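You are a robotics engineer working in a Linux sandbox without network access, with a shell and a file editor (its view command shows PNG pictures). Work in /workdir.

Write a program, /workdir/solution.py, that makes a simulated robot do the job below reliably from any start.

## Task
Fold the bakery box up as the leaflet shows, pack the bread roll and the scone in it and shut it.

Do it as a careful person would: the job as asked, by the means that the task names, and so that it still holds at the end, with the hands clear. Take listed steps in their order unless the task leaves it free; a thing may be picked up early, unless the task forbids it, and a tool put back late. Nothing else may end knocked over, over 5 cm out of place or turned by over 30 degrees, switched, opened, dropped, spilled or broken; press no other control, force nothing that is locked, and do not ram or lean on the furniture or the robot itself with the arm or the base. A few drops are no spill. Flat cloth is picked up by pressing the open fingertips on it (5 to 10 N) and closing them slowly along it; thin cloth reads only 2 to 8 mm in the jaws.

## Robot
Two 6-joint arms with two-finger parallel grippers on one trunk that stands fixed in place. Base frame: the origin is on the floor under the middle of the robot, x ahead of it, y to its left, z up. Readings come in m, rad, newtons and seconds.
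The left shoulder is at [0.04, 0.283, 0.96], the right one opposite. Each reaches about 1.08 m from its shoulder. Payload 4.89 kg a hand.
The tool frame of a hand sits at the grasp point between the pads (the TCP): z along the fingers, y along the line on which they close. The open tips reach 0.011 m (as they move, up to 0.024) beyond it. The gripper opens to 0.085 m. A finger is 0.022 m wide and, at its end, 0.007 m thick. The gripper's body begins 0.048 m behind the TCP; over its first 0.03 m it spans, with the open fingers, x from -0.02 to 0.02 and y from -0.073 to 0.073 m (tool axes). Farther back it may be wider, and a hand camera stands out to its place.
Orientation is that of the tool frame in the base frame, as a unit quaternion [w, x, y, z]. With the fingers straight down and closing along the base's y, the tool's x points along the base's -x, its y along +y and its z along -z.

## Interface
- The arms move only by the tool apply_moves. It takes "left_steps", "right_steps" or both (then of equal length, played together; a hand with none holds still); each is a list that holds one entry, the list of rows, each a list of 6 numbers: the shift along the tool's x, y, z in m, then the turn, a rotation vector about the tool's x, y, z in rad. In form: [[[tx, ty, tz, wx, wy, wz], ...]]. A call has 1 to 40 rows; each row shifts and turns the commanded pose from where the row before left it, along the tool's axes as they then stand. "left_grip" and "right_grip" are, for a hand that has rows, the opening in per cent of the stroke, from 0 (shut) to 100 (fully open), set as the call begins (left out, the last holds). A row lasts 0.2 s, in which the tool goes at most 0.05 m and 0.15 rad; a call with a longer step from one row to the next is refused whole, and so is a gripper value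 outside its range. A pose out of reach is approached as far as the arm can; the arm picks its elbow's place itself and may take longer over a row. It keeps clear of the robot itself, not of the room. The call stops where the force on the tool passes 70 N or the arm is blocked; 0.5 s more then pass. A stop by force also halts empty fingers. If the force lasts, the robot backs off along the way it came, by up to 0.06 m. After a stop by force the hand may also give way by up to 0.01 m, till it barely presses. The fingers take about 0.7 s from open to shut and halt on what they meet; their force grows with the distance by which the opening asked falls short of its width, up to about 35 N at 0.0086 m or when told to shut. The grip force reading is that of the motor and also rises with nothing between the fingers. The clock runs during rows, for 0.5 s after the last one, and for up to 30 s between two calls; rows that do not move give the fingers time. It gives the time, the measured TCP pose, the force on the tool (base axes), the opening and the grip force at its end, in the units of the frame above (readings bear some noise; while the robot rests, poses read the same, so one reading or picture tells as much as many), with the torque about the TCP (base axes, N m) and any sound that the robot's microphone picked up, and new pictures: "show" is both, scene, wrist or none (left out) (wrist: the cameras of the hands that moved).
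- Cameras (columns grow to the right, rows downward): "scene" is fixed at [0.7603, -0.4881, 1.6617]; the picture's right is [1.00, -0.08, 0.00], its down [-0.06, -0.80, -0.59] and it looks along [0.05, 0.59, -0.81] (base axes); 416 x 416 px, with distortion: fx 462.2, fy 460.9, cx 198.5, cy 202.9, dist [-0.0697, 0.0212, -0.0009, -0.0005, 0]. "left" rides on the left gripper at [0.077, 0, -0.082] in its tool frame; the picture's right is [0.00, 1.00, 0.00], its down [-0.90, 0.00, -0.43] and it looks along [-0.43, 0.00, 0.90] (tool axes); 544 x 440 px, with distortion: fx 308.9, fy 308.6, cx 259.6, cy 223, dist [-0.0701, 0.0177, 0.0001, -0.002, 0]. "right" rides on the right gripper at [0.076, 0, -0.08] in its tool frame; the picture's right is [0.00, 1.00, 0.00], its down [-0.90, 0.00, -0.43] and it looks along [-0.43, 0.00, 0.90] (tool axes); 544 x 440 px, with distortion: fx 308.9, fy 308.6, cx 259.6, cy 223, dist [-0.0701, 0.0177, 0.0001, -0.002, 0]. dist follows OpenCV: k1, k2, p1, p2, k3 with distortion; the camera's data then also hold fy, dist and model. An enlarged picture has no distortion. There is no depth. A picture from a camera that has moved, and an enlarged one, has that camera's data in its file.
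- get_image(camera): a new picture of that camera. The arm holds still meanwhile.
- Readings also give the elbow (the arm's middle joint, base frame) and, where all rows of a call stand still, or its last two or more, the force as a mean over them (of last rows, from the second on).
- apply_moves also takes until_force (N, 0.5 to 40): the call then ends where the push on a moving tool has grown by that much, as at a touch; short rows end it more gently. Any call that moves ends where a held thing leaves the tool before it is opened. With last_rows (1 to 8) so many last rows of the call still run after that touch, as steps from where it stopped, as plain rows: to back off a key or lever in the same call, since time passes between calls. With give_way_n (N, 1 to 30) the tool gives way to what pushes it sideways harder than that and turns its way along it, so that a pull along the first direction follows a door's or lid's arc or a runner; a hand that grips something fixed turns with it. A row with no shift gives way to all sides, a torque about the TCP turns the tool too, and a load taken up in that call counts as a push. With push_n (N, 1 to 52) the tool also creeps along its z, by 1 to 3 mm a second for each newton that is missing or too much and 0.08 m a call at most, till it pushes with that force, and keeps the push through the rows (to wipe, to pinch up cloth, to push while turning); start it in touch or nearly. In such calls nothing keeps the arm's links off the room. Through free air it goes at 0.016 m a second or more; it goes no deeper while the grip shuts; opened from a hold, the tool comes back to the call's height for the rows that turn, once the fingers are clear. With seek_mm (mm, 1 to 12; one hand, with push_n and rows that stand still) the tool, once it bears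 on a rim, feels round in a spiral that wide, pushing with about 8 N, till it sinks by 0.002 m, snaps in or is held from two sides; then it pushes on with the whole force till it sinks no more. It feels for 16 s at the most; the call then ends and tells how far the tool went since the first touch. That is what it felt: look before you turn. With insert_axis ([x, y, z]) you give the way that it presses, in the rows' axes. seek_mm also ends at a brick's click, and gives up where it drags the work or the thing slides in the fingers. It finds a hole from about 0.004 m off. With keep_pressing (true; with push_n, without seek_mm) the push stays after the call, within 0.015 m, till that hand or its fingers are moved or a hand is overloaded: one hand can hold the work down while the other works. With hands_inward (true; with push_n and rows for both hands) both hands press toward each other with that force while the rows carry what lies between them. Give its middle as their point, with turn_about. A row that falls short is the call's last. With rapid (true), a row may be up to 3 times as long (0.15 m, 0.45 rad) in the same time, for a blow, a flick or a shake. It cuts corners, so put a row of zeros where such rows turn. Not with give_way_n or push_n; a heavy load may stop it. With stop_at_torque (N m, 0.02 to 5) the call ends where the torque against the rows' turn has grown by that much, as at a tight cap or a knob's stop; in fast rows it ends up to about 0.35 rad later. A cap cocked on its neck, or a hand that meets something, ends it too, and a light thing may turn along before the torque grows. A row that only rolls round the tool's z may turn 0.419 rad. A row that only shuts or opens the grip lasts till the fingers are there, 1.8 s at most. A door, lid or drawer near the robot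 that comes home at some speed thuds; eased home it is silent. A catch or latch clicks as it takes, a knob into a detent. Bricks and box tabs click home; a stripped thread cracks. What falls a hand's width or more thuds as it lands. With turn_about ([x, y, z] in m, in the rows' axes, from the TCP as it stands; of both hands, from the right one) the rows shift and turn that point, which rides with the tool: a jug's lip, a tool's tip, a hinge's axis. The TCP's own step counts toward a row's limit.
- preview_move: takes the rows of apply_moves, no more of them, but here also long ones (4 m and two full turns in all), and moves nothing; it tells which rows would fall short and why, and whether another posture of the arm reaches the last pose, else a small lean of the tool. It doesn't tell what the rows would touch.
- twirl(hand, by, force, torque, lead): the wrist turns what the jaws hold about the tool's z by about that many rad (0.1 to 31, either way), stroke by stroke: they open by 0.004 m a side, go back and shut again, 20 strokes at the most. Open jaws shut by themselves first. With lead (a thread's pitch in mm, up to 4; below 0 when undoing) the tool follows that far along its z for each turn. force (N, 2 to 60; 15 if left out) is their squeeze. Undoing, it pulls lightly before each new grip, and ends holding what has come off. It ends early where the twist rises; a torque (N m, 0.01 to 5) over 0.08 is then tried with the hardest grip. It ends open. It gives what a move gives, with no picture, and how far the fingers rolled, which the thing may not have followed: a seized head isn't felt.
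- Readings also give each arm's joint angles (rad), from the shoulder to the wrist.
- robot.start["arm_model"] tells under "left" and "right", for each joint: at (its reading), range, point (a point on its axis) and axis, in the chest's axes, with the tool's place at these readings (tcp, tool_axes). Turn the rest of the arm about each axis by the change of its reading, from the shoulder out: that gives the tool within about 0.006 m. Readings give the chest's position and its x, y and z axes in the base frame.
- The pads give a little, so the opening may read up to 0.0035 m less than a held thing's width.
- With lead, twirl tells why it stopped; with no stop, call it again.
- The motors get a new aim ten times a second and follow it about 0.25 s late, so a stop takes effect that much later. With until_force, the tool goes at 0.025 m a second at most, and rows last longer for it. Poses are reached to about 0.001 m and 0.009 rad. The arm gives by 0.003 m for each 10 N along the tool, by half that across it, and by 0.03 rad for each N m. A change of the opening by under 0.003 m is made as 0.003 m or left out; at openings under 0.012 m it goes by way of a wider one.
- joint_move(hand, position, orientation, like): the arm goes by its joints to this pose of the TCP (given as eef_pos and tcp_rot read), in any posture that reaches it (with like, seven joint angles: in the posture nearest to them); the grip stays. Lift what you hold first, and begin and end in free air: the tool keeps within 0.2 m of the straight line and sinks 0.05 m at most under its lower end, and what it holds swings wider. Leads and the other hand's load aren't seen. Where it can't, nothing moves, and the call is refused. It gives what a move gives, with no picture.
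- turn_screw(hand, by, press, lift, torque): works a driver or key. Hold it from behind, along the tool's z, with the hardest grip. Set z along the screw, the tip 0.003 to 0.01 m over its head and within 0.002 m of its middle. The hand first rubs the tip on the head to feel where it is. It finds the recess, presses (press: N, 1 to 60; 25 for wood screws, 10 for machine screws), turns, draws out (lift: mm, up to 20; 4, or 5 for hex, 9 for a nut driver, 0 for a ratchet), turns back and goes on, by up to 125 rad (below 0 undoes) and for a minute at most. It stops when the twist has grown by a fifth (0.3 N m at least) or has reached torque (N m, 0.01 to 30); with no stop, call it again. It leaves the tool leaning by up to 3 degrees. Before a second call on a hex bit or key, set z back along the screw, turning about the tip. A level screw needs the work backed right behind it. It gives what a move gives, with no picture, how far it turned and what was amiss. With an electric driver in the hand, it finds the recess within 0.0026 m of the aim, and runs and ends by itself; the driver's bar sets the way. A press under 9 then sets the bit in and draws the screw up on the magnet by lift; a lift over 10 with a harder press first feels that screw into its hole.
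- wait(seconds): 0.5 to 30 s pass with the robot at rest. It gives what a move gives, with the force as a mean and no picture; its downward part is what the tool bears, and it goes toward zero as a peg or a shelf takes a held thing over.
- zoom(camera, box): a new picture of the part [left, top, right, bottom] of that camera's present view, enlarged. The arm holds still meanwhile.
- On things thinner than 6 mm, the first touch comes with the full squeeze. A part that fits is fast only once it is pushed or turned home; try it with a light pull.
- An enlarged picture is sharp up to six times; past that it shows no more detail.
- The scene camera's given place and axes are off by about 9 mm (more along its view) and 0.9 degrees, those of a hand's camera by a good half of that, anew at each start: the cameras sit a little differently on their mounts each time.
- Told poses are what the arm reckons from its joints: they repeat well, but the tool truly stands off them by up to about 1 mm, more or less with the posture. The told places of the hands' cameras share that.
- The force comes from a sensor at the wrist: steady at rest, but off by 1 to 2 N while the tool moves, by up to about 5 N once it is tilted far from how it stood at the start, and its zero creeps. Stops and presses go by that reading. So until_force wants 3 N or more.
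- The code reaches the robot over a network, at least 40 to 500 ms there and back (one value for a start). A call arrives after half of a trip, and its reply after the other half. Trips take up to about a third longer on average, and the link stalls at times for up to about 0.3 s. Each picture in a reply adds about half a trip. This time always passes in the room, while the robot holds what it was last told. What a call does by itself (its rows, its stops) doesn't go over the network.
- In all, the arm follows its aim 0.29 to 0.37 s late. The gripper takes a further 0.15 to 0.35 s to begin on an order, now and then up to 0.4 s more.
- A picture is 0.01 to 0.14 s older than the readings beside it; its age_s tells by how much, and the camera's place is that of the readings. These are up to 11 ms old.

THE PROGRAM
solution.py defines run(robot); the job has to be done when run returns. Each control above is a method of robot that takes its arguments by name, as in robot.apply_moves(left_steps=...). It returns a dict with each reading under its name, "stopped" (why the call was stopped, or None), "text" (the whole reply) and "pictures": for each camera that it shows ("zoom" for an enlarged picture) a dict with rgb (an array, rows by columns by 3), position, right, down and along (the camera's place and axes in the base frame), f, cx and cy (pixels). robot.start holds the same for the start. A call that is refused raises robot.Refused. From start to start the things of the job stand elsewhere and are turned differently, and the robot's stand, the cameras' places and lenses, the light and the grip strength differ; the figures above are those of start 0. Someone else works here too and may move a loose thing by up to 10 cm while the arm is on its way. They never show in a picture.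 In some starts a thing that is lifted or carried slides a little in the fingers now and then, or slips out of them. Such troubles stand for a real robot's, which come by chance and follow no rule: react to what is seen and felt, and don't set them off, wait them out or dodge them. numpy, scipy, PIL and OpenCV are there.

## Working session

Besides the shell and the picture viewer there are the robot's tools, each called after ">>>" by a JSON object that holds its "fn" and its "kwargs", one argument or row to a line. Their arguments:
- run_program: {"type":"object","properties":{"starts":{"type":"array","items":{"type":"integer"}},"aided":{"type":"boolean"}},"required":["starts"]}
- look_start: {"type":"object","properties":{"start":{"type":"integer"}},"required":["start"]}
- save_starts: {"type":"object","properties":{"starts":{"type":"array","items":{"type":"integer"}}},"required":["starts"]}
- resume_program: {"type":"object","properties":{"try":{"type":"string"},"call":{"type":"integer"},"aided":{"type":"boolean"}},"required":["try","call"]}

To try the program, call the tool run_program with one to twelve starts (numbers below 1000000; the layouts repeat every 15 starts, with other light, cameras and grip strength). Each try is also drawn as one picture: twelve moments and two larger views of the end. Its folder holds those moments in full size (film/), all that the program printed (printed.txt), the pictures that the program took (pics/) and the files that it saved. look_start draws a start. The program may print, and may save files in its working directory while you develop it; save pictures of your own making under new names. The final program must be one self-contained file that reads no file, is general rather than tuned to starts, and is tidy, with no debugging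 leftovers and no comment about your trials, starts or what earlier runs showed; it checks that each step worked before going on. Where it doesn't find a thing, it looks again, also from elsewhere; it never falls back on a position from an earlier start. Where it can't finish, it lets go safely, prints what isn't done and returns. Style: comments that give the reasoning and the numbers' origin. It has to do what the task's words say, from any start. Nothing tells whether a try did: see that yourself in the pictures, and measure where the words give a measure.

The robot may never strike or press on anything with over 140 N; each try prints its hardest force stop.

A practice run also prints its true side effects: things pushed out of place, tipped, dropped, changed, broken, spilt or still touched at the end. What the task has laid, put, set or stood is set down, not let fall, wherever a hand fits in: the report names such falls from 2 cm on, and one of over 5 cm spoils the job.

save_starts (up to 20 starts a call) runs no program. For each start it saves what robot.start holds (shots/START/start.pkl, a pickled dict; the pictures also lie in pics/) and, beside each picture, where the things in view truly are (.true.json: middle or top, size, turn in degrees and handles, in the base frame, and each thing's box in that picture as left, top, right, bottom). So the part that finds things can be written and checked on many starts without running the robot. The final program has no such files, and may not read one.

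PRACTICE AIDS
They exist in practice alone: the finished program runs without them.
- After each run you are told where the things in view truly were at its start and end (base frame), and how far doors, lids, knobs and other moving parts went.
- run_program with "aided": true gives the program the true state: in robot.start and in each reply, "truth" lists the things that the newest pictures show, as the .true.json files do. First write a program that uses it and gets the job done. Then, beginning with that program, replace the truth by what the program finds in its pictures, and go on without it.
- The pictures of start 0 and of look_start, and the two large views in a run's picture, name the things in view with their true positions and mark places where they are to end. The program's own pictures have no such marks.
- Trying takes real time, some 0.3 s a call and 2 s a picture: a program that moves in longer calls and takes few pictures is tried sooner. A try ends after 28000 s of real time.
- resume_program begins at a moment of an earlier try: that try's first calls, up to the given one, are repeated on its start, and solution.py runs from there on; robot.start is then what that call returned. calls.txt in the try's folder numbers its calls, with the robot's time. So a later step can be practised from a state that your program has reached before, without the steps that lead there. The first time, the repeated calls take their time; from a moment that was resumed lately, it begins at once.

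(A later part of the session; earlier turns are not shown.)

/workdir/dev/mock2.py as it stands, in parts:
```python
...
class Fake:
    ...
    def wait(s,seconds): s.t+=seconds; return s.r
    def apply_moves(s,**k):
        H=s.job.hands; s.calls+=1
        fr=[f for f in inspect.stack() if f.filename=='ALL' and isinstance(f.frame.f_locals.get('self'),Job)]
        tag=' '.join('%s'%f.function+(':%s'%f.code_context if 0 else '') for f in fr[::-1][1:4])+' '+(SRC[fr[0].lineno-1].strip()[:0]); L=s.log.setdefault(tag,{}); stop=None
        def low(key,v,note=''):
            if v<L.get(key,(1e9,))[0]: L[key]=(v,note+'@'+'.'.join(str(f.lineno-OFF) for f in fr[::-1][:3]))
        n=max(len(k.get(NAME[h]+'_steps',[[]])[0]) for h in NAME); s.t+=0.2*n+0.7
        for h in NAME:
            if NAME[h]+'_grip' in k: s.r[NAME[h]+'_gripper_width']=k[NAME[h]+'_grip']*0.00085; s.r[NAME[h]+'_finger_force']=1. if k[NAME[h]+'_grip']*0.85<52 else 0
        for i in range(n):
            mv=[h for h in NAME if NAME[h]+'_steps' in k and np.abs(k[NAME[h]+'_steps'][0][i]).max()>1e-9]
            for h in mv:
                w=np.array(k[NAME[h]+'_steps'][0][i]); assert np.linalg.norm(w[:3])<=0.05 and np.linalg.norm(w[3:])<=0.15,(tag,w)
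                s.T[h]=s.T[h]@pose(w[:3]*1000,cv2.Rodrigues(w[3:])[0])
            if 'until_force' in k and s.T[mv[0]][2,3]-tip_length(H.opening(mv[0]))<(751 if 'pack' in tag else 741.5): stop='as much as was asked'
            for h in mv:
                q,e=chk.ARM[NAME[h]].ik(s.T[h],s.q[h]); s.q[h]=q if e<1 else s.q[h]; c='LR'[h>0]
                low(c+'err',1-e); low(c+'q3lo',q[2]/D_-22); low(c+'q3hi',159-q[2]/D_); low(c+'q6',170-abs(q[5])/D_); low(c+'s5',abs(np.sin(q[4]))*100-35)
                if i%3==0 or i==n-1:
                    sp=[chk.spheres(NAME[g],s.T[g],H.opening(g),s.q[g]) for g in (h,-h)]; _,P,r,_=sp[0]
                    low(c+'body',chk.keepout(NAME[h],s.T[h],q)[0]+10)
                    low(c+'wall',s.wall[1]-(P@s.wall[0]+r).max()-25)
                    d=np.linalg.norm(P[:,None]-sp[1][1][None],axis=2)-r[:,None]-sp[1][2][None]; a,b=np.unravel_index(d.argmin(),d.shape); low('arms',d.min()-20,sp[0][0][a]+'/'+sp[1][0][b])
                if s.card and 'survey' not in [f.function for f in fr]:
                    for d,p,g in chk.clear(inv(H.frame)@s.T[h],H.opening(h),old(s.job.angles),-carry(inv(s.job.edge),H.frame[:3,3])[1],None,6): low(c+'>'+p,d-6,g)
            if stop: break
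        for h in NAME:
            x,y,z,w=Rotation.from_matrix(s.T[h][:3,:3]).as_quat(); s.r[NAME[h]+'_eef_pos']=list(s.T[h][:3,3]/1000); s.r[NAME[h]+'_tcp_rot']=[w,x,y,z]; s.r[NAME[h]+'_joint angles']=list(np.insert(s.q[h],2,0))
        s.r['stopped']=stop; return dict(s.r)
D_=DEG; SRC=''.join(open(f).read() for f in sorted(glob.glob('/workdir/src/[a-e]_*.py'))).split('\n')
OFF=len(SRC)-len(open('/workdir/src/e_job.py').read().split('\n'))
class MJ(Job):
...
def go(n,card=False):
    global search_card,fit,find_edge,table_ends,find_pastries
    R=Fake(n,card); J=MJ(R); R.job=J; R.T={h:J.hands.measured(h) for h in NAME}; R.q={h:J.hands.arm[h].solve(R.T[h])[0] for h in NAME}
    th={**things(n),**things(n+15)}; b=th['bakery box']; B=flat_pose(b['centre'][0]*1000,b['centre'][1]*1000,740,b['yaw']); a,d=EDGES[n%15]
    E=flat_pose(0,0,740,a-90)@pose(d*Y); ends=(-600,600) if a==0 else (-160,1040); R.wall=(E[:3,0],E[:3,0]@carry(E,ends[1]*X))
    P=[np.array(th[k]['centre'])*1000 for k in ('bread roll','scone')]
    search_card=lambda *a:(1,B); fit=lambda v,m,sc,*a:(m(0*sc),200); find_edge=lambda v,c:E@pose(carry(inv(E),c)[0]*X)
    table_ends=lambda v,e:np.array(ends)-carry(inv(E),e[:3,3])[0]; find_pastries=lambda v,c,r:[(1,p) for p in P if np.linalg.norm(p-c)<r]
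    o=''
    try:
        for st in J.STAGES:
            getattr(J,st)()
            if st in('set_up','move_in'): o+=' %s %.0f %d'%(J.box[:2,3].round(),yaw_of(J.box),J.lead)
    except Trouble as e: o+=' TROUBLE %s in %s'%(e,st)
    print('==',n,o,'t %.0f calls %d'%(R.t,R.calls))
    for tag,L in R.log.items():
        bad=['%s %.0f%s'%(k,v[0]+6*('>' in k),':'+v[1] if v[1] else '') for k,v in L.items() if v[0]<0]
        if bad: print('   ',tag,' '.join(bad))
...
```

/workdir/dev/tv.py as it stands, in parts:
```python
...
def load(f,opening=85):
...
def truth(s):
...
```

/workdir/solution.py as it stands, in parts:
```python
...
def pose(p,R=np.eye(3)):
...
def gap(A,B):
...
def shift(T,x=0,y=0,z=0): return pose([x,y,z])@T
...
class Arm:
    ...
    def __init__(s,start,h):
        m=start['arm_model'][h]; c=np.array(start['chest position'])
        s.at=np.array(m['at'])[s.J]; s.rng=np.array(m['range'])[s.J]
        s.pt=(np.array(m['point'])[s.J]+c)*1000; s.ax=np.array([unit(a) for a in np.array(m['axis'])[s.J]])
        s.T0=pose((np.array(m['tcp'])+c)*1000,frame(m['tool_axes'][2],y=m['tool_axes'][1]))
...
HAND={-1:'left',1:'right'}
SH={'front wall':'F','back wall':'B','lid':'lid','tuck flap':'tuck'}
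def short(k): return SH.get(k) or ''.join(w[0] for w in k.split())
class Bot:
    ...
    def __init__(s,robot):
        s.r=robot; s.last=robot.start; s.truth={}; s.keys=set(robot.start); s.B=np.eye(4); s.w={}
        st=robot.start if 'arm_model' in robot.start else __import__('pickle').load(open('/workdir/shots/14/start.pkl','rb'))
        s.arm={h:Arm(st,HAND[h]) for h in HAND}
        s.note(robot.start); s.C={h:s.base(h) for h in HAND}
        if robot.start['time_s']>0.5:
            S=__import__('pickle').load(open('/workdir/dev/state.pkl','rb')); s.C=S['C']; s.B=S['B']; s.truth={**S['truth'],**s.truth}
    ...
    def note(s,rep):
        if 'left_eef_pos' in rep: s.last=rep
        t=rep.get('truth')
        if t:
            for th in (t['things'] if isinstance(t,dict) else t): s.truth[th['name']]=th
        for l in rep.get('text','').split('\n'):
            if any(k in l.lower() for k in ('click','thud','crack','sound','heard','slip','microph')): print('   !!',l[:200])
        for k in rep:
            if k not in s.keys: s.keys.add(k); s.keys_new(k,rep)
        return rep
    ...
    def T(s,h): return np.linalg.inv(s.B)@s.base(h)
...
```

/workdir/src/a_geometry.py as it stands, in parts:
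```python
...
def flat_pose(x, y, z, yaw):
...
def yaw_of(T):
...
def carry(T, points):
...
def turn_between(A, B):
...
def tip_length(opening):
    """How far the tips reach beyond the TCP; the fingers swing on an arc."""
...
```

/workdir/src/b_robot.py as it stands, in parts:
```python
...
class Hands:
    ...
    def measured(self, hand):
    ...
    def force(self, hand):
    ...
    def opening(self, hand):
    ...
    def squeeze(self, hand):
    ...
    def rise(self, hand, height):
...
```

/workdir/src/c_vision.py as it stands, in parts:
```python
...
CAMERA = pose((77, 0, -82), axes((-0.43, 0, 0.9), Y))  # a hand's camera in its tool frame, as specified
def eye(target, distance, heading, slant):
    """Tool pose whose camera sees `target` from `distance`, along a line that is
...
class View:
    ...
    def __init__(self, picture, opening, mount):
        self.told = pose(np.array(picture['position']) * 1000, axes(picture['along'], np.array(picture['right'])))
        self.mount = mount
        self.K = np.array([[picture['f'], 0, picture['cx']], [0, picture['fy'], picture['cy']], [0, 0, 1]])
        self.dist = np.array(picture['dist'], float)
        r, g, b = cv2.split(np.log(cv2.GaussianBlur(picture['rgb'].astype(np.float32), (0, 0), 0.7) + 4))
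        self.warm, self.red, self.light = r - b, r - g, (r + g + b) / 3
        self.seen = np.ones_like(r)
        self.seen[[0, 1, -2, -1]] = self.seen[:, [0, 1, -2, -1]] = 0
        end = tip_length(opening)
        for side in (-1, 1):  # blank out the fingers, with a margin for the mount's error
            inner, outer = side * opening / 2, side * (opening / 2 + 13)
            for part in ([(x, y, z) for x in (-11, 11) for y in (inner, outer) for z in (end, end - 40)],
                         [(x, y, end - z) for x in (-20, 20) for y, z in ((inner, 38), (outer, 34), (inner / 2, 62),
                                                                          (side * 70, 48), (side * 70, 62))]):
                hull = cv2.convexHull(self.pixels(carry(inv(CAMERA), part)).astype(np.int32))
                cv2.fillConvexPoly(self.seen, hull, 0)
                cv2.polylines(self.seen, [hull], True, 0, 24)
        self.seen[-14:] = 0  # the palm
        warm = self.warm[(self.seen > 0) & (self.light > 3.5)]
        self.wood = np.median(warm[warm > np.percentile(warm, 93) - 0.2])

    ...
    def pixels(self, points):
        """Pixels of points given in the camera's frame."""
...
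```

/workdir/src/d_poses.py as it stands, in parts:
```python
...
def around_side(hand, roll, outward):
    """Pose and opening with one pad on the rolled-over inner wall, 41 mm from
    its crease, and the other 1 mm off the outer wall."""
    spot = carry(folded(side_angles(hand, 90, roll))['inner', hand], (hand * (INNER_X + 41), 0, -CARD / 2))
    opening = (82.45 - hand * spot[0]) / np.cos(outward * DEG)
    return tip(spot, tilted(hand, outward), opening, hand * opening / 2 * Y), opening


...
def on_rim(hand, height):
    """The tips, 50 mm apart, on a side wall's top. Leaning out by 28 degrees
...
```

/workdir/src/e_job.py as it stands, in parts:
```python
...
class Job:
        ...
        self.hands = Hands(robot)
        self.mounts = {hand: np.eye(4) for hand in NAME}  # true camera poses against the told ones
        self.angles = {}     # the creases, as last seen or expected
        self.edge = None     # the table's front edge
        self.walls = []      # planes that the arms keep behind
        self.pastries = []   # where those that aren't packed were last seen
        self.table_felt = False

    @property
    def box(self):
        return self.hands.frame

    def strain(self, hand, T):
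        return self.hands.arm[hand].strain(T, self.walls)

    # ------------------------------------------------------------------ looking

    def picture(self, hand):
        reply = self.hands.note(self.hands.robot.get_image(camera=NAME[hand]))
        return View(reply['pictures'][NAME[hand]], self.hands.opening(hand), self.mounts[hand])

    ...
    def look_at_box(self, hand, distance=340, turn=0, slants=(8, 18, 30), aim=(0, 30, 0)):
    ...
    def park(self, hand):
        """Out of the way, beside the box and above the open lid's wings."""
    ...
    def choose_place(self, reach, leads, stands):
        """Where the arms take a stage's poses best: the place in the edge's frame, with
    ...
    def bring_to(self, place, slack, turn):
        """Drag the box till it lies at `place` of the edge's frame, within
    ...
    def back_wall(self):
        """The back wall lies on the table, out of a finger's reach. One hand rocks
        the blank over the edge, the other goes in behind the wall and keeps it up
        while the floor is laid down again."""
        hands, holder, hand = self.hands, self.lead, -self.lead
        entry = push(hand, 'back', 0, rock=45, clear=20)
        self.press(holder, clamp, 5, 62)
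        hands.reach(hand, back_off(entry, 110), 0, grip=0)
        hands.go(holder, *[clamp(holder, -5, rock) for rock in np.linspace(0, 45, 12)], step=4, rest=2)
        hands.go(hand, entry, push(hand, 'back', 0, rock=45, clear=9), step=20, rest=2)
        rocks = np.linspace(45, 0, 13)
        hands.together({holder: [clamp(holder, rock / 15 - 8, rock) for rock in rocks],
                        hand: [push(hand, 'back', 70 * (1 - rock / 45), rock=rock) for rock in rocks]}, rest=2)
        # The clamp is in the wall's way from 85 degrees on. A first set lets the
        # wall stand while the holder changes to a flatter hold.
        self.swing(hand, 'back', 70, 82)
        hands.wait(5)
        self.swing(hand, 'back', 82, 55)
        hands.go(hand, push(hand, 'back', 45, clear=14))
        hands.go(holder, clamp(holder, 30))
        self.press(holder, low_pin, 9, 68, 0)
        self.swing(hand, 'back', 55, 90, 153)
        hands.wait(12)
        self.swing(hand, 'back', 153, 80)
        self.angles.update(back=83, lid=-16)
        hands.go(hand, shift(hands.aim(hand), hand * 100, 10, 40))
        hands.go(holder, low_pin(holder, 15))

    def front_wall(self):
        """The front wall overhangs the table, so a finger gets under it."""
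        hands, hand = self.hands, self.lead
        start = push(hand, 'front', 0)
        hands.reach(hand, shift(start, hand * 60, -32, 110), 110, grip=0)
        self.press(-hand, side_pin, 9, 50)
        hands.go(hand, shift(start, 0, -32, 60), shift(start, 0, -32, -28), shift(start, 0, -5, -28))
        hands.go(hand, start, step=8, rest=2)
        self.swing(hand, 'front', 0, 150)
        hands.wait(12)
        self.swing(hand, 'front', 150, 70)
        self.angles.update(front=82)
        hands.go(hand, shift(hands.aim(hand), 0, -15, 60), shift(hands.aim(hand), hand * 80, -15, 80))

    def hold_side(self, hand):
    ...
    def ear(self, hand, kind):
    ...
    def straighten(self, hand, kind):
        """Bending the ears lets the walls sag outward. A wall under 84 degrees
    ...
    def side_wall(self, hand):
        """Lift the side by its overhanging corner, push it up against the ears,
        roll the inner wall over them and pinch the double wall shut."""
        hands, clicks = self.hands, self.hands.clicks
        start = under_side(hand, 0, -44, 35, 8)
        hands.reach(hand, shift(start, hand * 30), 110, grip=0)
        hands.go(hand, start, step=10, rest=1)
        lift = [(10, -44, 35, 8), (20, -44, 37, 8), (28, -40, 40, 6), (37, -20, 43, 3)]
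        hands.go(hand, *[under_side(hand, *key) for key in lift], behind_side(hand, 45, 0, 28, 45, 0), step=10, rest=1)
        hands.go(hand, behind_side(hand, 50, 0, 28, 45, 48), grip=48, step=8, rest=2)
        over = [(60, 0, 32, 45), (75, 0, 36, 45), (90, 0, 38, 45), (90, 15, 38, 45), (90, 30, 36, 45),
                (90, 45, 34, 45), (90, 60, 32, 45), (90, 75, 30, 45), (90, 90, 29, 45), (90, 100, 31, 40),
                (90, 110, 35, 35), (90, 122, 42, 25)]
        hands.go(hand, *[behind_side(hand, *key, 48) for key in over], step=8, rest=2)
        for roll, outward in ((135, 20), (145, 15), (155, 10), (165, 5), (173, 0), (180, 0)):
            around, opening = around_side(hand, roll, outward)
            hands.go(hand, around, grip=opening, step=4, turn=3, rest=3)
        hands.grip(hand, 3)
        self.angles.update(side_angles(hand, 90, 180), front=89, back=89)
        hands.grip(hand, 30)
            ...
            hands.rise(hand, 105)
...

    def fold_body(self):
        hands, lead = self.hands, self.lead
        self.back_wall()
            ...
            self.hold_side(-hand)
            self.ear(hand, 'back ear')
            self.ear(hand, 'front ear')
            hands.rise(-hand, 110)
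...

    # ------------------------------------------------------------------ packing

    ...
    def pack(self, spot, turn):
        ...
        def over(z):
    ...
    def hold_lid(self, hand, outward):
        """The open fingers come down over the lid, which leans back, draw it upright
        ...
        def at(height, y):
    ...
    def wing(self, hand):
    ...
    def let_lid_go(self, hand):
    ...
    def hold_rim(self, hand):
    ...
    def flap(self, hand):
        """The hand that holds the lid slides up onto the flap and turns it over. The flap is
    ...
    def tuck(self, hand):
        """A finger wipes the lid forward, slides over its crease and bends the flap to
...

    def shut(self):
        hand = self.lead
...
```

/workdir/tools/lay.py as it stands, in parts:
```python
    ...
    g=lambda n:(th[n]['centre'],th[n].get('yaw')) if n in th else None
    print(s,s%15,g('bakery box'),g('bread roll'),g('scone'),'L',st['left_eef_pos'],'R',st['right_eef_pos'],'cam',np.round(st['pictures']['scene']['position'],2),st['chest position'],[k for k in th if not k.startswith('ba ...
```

View /workdir/pics/m.png

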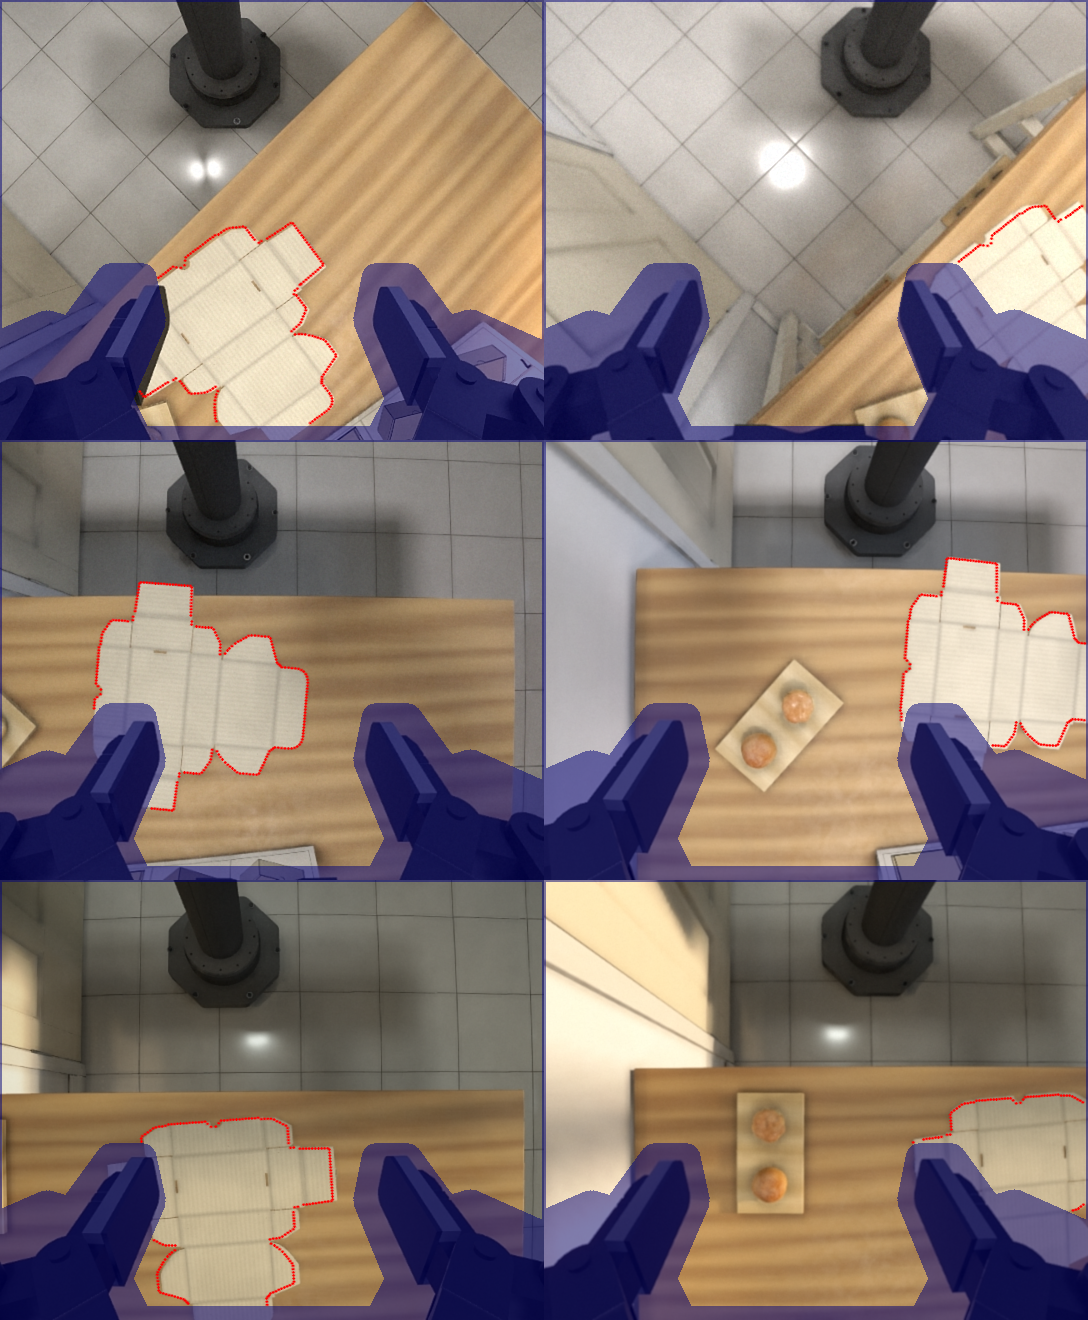

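```bash
cd /workdir; python3 - <<'E'
import re
p='src/c_vision.py'; s=open(p).read()
old=s[s.index("        self.seen = np.ones_like(r)"):s.index("    @property\n    def camera")]
new='''        fingers, end = np.zeros(r.shape, np.uint8), tip_length(opening)
        for side in (-1, 1):
            inner, outer = side * opening / 2, side * (opening / 2 + 13)
            for part in ([(x, y, z) for x in (-11, 11) for y in (inner, outer) for z in (end, end - 40)],
                         [(x, y, end - z) for x in (-20, 20) for y, z in ((inner, 38), (outer, 34), (inner / 2, 62),
                                                                          (side * 70, 48), (side * 70, 62))]):
                corners = self.pixels(carry(inv(CAMERA @ mount), part))
                cv2.fillConvexPoly(fingers, cv2.convexHull(corners.astype(np.int32)), 1)
        fingers[-10:] = 1  # the palm
        # The mount's error shifts the fingers by up to 25 pixels, but they are far darker than the rest.
        away = cv2.distanceTransform(1 - fingers, cv2.DIST_L2, 3)
        dark = (away < 28) & (self.light < np.percentile(self.light, 75) - 0.9)
        self.seen = cv2.erode(np.float32((away > 5) & ~dark), np.ones((7, 7)), borderValue=0)
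        warm = self.warm[(self.seen > 0) & (self.light > 3.5)]
        self.wood = np.median(warm[warm > np.percentile(warm, 93) - 0.2])

'''
s=s.replace(old,new); open(p,'w').write(s)
p='src/e_job.py'; s=open(p).read()
old=s[s.index("    def fold_body(self):"):s.index("    # ------------------------------------------------------------------ packing")]
new='''    def fold_back(self):
        self.back_wall()
        self.check('back', self.lead)

    def fold_front(self):
        self.front_wall()
        self.check('front', -self.lead)

    def fold_ears(self, hand):
        self.hold_side(-hand)
        self.ear(hand, 'back ear')
        self.ear(hand, 'front ear')
        self.hands.rise(-hand, 110)
        self.check('ears', hand)

    def square_walls(self):
        lead = self.lead
        self.hold_side(lead)
        self.straighten(-lead, 'back')
        self.hold_side(-lead)
        self.hands.rise(lead, 110)
        self.straighten(lead, 'front')
        self.check('straight', -lead)

    def fold_side(self, hand):
        self.hold_side(-hand)
        self.side_wall(hand)
        self.check('side', hand)

'''
s=s.replace(old,new)
old=s[s.index("    def shut(self):"):]
new='''    def first_wing(self):
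        hand = self.lead
        self.park(hand)
        self.hold_lid(-hand, 25)
        self.wing(hand)
        self.let_lid_go(-hand)
        self.check('wing', -hand)

    def shut(self):
        hand = self.lead
        self.park(-hand)
        self.hold_lid(hand, 0)
        self.wing(-hand)
        self.hold_rim(-hand)
        self.flap(hand)
        self.tuck(hand)
        self.hands.go(-hand, on_rim(-hand, 40), step=10)
        self.check('shut', hand)
        self.park(hand)

    def move_in(self):
        stands = [(62, 0), (100, 0), (95, 15), (95, -15), (120, 30), (120, -30)]
        place, self.lead = self.choose_place(lid_reach, (RIGHT, LEFT), stands)
        self.bring_to(place, (20, 8), 6)

    def plan(self):
        """The steps in their order, each with what it is to achieve."""
        return [('find the blank and the pastries', self.survey),
                ("draw the blank to the table's edge", self.set_up),
                ('fold the back wall up', self.fold_back),
                ('fold the front wall up', self.fold_front),
                ("fold one side's ears in", lambda: self.fold_ears(self.lead)),
                ("fold the other side's ears in", lambda: self.fold_ears(-self.lead)),
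                ('set the walls square', self.square_walls),
                ('lock one side wall', lambda: self.fold_side(self.lead)),
                ('lock the other side wall', lambda: self.fold_side(-self.lead)),
                ('slide the box back onto the table', self.move_in),
                ('pack one pastry', lambda: self.pack((-28, 14), 0)),
                ('pack the other pastry', lambda: self.pack((31, -4), 22)),
                ("fold the lid's first wing in", self.first_wing),
                ('shut the lid', self.shut)]
'''
s=s.replace(old,new); open(p,'w').write(s)
p='dev/mock2.py'; s=open(p).read()
s=s.replace("""        for st in J.STAGES:
            getattr(J,st)()
            if st in('set_up','move_in')""","""        for st,fn in J.plan():
            fn()
            if fn in(J.set_up,J.move_in)""")
open(p,'w').write(s)
E
cat > dev/hooks.py <<'E'


# ================================================================ DEV HOOKS
import pickle, traceback, sys, time, glob
exec(open('/workdir/dev/cfg.py').read())
EDGES={0:(45,458),4:(45,498),5:(0,500),7:(0,600),8:(0,600),9:(0,650),**{k:(0,550) for k in (1,2,3,6,13)},**{k:(0,400) for k in (10,11,12,14)}}
TN={'front wall':'front','back wall':'back','lid':'lid','tuck flap':'flap'}
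for _s,_n in NAME.items():
    for _k,_t in (('front ear','front ear'),('back ear','back ear'),('outer','outer wall'),('top','wall top'),('inner','inner wall'),('wing','lid wing')): TN[_n+' '+_t]=(_k,_s)
def short(k): return {'front':'F','back':'B'}.get(k,k) if isinstance(k,str) else 'lr'[k[1]>0]+{'front ear':'fe','back ear':'be','outer':'o','top':'t','inner':'i','wing':'w'}[k[0]]
def fm(v,n=0): return ' '.join('%.*f'%(n,x) for x in v)
def fa(a,brief=True): return ' '.join('%s%.0f'%(short(k),v) for k,v in sorted(a.items(),key=lambda kv:short(kv[0])) if abs(v)>1.6 and not (brief and k[0] in('front ear','back ear','outer','top','inner') and abs(v-90)<2.5))
def fp(T): return '(%.1f %.1f %.1f y%.1f)'%(*T[:3,3],yaw_of(T))
class Spy:
    def __init__(s,robot):
        s.r=robot; s.start=dict(robot.start); s.truth={}; s.n=0; s.out=open('trace.txt','w'); s.job=None; s.t=robot.start['time_s']; s.take(robot.start); s.shots=[]; s.prev={}; s.cpu=time.process_time()
    def take(s,rep):
        t=rep.get('truth'); s.fresh=set()
        for th in (t['things'] if isinstance(t,dict) else t or []): s.truth[th['name']]=th; s.fresh.add(th['name'])
    def box(s):
        b=s.truth.get('bakery box'); return b and flat_pose(b['centre'][0]*1000,b['centre'][1]*1000,740,b['yaw'])
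    def angles(s): return {TN[k[11:]]:v['now'] for k,v in s.truth.items() if k[11:] in TN and 'now' in v}
    def pastries(s): return {k:np.array(s.truth[k]['centre'])*1000 for k in ('bread roll','scone') if k in s.truth}
    def log(s,*a): print(*a,file=s.out,flush=True)
    def __getattr__(s,name):
        def call(**k):
            cpu=time.process_time()-s.cpu
            rep=getattr(s.r,name)(**k); s.n+=1; s.take(rep); s.t=rep.get('time_s',s.t); J=s.job; H=J.hands
            f=sys._getframe(1); st=[]
            while f:
                if isinstance(f.f_locals.get('self'),Job) and f.f_code.co_name not in('<lambda>',) and f.f_lineno<HOOK_LINE: st.append('%s:%d'%(f.f_code.co_name,f.f_lineno-JOB_LINE))
                f=f.f_back
            o='%d %.0f %s %s'%(s.n,s.t,{'apply_moves':'','get_image':'PIC'}.get(name,name),'>'.join(st[::-1][-3:]))
            if 'left_eef_pos' in rep:
                H.reading=rep
                for h in NAME:
                    F=H.force(h)
                    if NAME[h]+'_steps' in k or np.linalg.norm(F)>3: o+=' %s[%s] F[%s] w%.1f/%.1f'%('LR'[h>0],fm(carry(H.at(h),tip_length(H.opening(h))*Z)),fm(F,1),H.opening(h),H.squeeze(h))
            if s.box() is not None:
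                cur={'a':fa(s.angles()),'b':fp(inv(H.frame)@s.box())+('' if not s.truth['bakery box']['tilt'] else 't%s'%s.truth['bakery box']['tilt']),'p':' '.join(fm(v) +';' for v in s.pastries().values())}
                o+=' | '+' '.join(v for kk,v in cur.items() if s.prev.get(kk)!=v or kk=='a'); s.prev=cur
                if 'bakery box' not in s.fresh: o+=' (old)'
            if rep.get('heard'): o+=' !!'+str(rep['heard'])
            if rep.get('stopped'): o+=' STOP '+rep['stopped']
            if cpu>2: o+=' cpu%.0f'%cpu
            s.log(o); s.cpu=time.process_time()
            return rep
        return call
class DevJob(Job):
    def picture(s,hand):
        S=s.hands.robot; v=super().picture(hand); f=sys._getframe(1); st=[]
        while f:
            if isinstance(f.f_locals.get('self'),Job): st.append(f.f_code.co_name)
            f=f.f_back
        S.shots.append(dict(n=S.n,hand=hand,step=s.step,stack=st,opening=s.hands.opening(hand),mount=s.mounts[hand].copy(),box=s.box.copy(),angles=dict(s.angles),edge=s.edge,tool=s.hands.measured(hand),
            true_box=S.box(),true_angles=S.angles(),pastries=S.pastries(),fresh=set(S.fresh),truth=dict(S.truth)))
        pickle.dump(S.shots,open('shots.pkl','wb'))
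        return v
    def state(s):
        return dict({k:v for k,v in s.__dict__.items() if k!='hands'},H={k:v for k,v in s.hands.__dict__.items() if k not in('robot','reading')},truth=s.hands.robot.truth,n=s.hands.robot.n)
exec(open('/workdir/dev/over.py').read())
def run(robot):
    S=Spy(robot); first=0
    if 'arm_model' not in S.start: S.start={**pickle.load(open('/workdir/shots/14/start.pkl','rb')),**S.start}
    J=DevJob(S); S.job=J
    if robot.start['time_s']>0.5:
        for f in sorted(glob.glob('/workdir/runs/*/states.pkl'))[::-1]:
            hit=[st for st in pickle.load(open(f,'rb')) if abs(st['t']-robot.start['time_s'])<0.35 and np.abs(np.subtract(st['pos'],robot.start['right_eef_pos']+robot.start['left_eef_pos'])).max()<0.001]
            if hit: break
        st=dict(hit[-1]['state']); J.hands.__dict__.update(st.pop('H')); S.truth={**st.pop('truth'),**S.truth}; S.n=st.pop('n'); J.__dict__.update(st); first=hit[-1]['next']; print('resumed',f,first)
    states=[]
    try:
        for i,(what,step) in enumerate(J.plan()):
            if i<first: continue
            if i>LAST: break
            J.step=i; S.log('=====',i,what); step()
            r=J.hands.reading; states.append(dict(t=S.t,pos=list(r['right_eef_pos'])+list(r['left_eef_pos']),next=i+1,state=pickle.loads(pickle.dumps(J.state())))); pickle.dump(states,open('states.pkl','wb'))
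            S.log('== done',i,'call',S.n,'box',fp(J.box),fa(J.angles))
        print('ALL DONE t=%.0f'%S.t,fa(S.angles()))
    except Trouble as e:
        print('TROUBLE in step',i,what,':',e,'t=%.0f call %d'%(S.t,S.n),fa(S.angles())); S.log(traceback.format_exc())
    except Exception as e:
        print('BUG in step',i,repr(e)[:200]); S.log(traceback.format_exc())
E
cat > dev/cfg.py <<'E'
LAST=99
E
cat > dev/over.py <<'E'
# truth overrides for the parts of vision that aren't written yet
class DevJob(DevJob):
    def true_edge(s):
        c=s.hands.robot.box()[:3,3] if not hasattr(s,'E') else None
        if c is not None:
            best=min(range(15),key=lambda k:np.linalg.norm(LAY[k]-c[:2])); a,d=EDGES[best]; s.E=flat_pose(0,0,740,a-90)@pose(d*Y)
        return s.E
    def report(s,what):
        S=s.hands.robot; e=inv(s.true_edge())@s.edge if s.edge is not None else np.eye(4)
        e=e@pose(carry(inv(s.edge),s.box[:3,3])[0]*X) if s.edge is not None else e
        S.log('  #',what,'box err',fp(inv(S.box())@s.box),'edge err %.1f z%.1f y%.2f'%(e[1,3],e[2,3],yaw_of(e)))
    def survey(s):
        S=s.hands.robot; s.true_edge(); super().survey(); s.report('survey'); S.log('  # pastries',np.round(s.pastries),'walls',s.walls)
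        P=list(S.pastries().values())
        if any(min(np.linalg.norm((p-q)[:2]) for p in s.pastries)>25 for q in P): S.log('  # PASTRIES WRONG'); s.pastries=P
    def calibrate(s):
        super().calibrate(); s.report('calibrate'); s.hands.robot.log('  # mounts',[(m[:3,3].round(1),(turn_between(np.eye(4),m)/DEG).round(2)) for m in s.mounts.values()])
    def locate(s,view):
        S=s.hands.robot; z=s.box[2,3]; n=super().locate(view); s.report('locate n=%d'%n)
        if s.angles or gap(s.box,S.box())[0]>25: s.hands.frame=shift(S.box(),z=z-740)
        return n
    def check(s,what,hand=RIGHT):
        super().check(what,hand)
        if s.angles and what in EXTRA: s.look_at_box(hand,320,hand*50,(30,20))
    def sight_pastry(s,hand,place):
        S=s.hands.robot
        try: p=super().sight_pastry(hand,place)
        except ValueError: p=place; S.log('  # no pastry seen')
        q=min(S.pastries().values(),key=lambda q:np.linalg.norm(q-place)); S.log('  # pastry err',(p-q).round(1)); return q
EXTRA=('straight','side','wing','shut')
import json
LAY={}
for k in range(15):
    for f in glob.glob(f'/workdir/shots/{k}/pics/*.true.json'):
        for t in json.load(open(f))['things']:
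            if t['name']=='bakery box': LAY[k]=np.array(t['centre'][:2])*1000
E
cat > mk.sh <<'E'
#!/bin/bash
# ./mk.sh        -> development build (with hooks);  ./mk.sh final -> the plain program
cd /workdir
if [ "$1" = final ]; then cat src/[a-f]_*.py > solution.py; else
cat src/[a-e]_*.py > solution.py
J=$(cat src/[a-d]_*.py | wc -l); H=$(wc -l < solution.py)
echo "JOB_LINE, HOOK_LINE = $J, $H" >> solution.py
sed -e '/^exec(open(.\/workdir\/dev\/cfg.py/{r dev/cfg.py
d}' -e '/^exec(open(.\/workdir\/dev\/over.py/{r dev/over.py
d}' dev/hooks.py >> solution.py; fi
python3 -c "import solution" && echo built
E
./mk.sh; python3 /tmp/t1.py | head -9; grep -h '"name"' -r shots/14/pics/000_scene.true.json | head -c 100; python3 -c "
import json
print([t['name'] for t in json.load(open('/workdir/shots/14/pics/000_scene.true.json'))['things']])"
```

```text
built
0 (array([489.3,   0.3,   0. ]), np.float64(-0.12)) cam depth 86 0.03s []
0 (array([489.3, -25.9,   0. ]), np.float64(-0.28)) cam depth -204 0.02s []
   ends (np.float64(-140.0), np.float64(840.0))
1 (array([-20. ,   2.2,   0. ]), np.float64(0.45)) cam depth 69 0.02s []
1 (array([-20. ,   0.2,   0. ]), np.float64(0.23)) cam depth 110 0.02s [(0.23, array([ 780., -334.,  770.])), (0.17, array([ 874., -310.,  770.])), (0.08, array([ 704., -550.,  770.])), (0.05, array([ 656., -546.,  770.]))]
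   ends (np.float64(-600.0), np.float64(580.0))
2 (array([11. , -4.8,  0. ]), np.float64(-0.58)) cam depth 70 0.02s []
2 (array([11. , -1.9,  0. ]), np.float64(0.05)) cam depth 109 0.02s [(0.22, array([ 756., -316.,  770.])), (0.17, array([ 780., -410.,  770.]))]
   ends (np.float64(-540.0), np.float64(630.0))
{"time_s": 0.0, "things": [{"name": "bakery box", "centre": [0.537, 0.013, 0.741], "size": [0.161, 0['bakery box', 'bread roll', 'bakery box inside', 'scone', 'bakery box left wall top', 'bakery box left outer wall', 'bakery box left inner wall', 'bakery box left back ear', 'bakery box left front ear', 'bakery box back wall', 'bakery box left lid wing', 'bakery box front wall', 'bakery box lid', 'bakery box right back ear', 'bakery box right outer wall', 'bakery box tuck flap']
```

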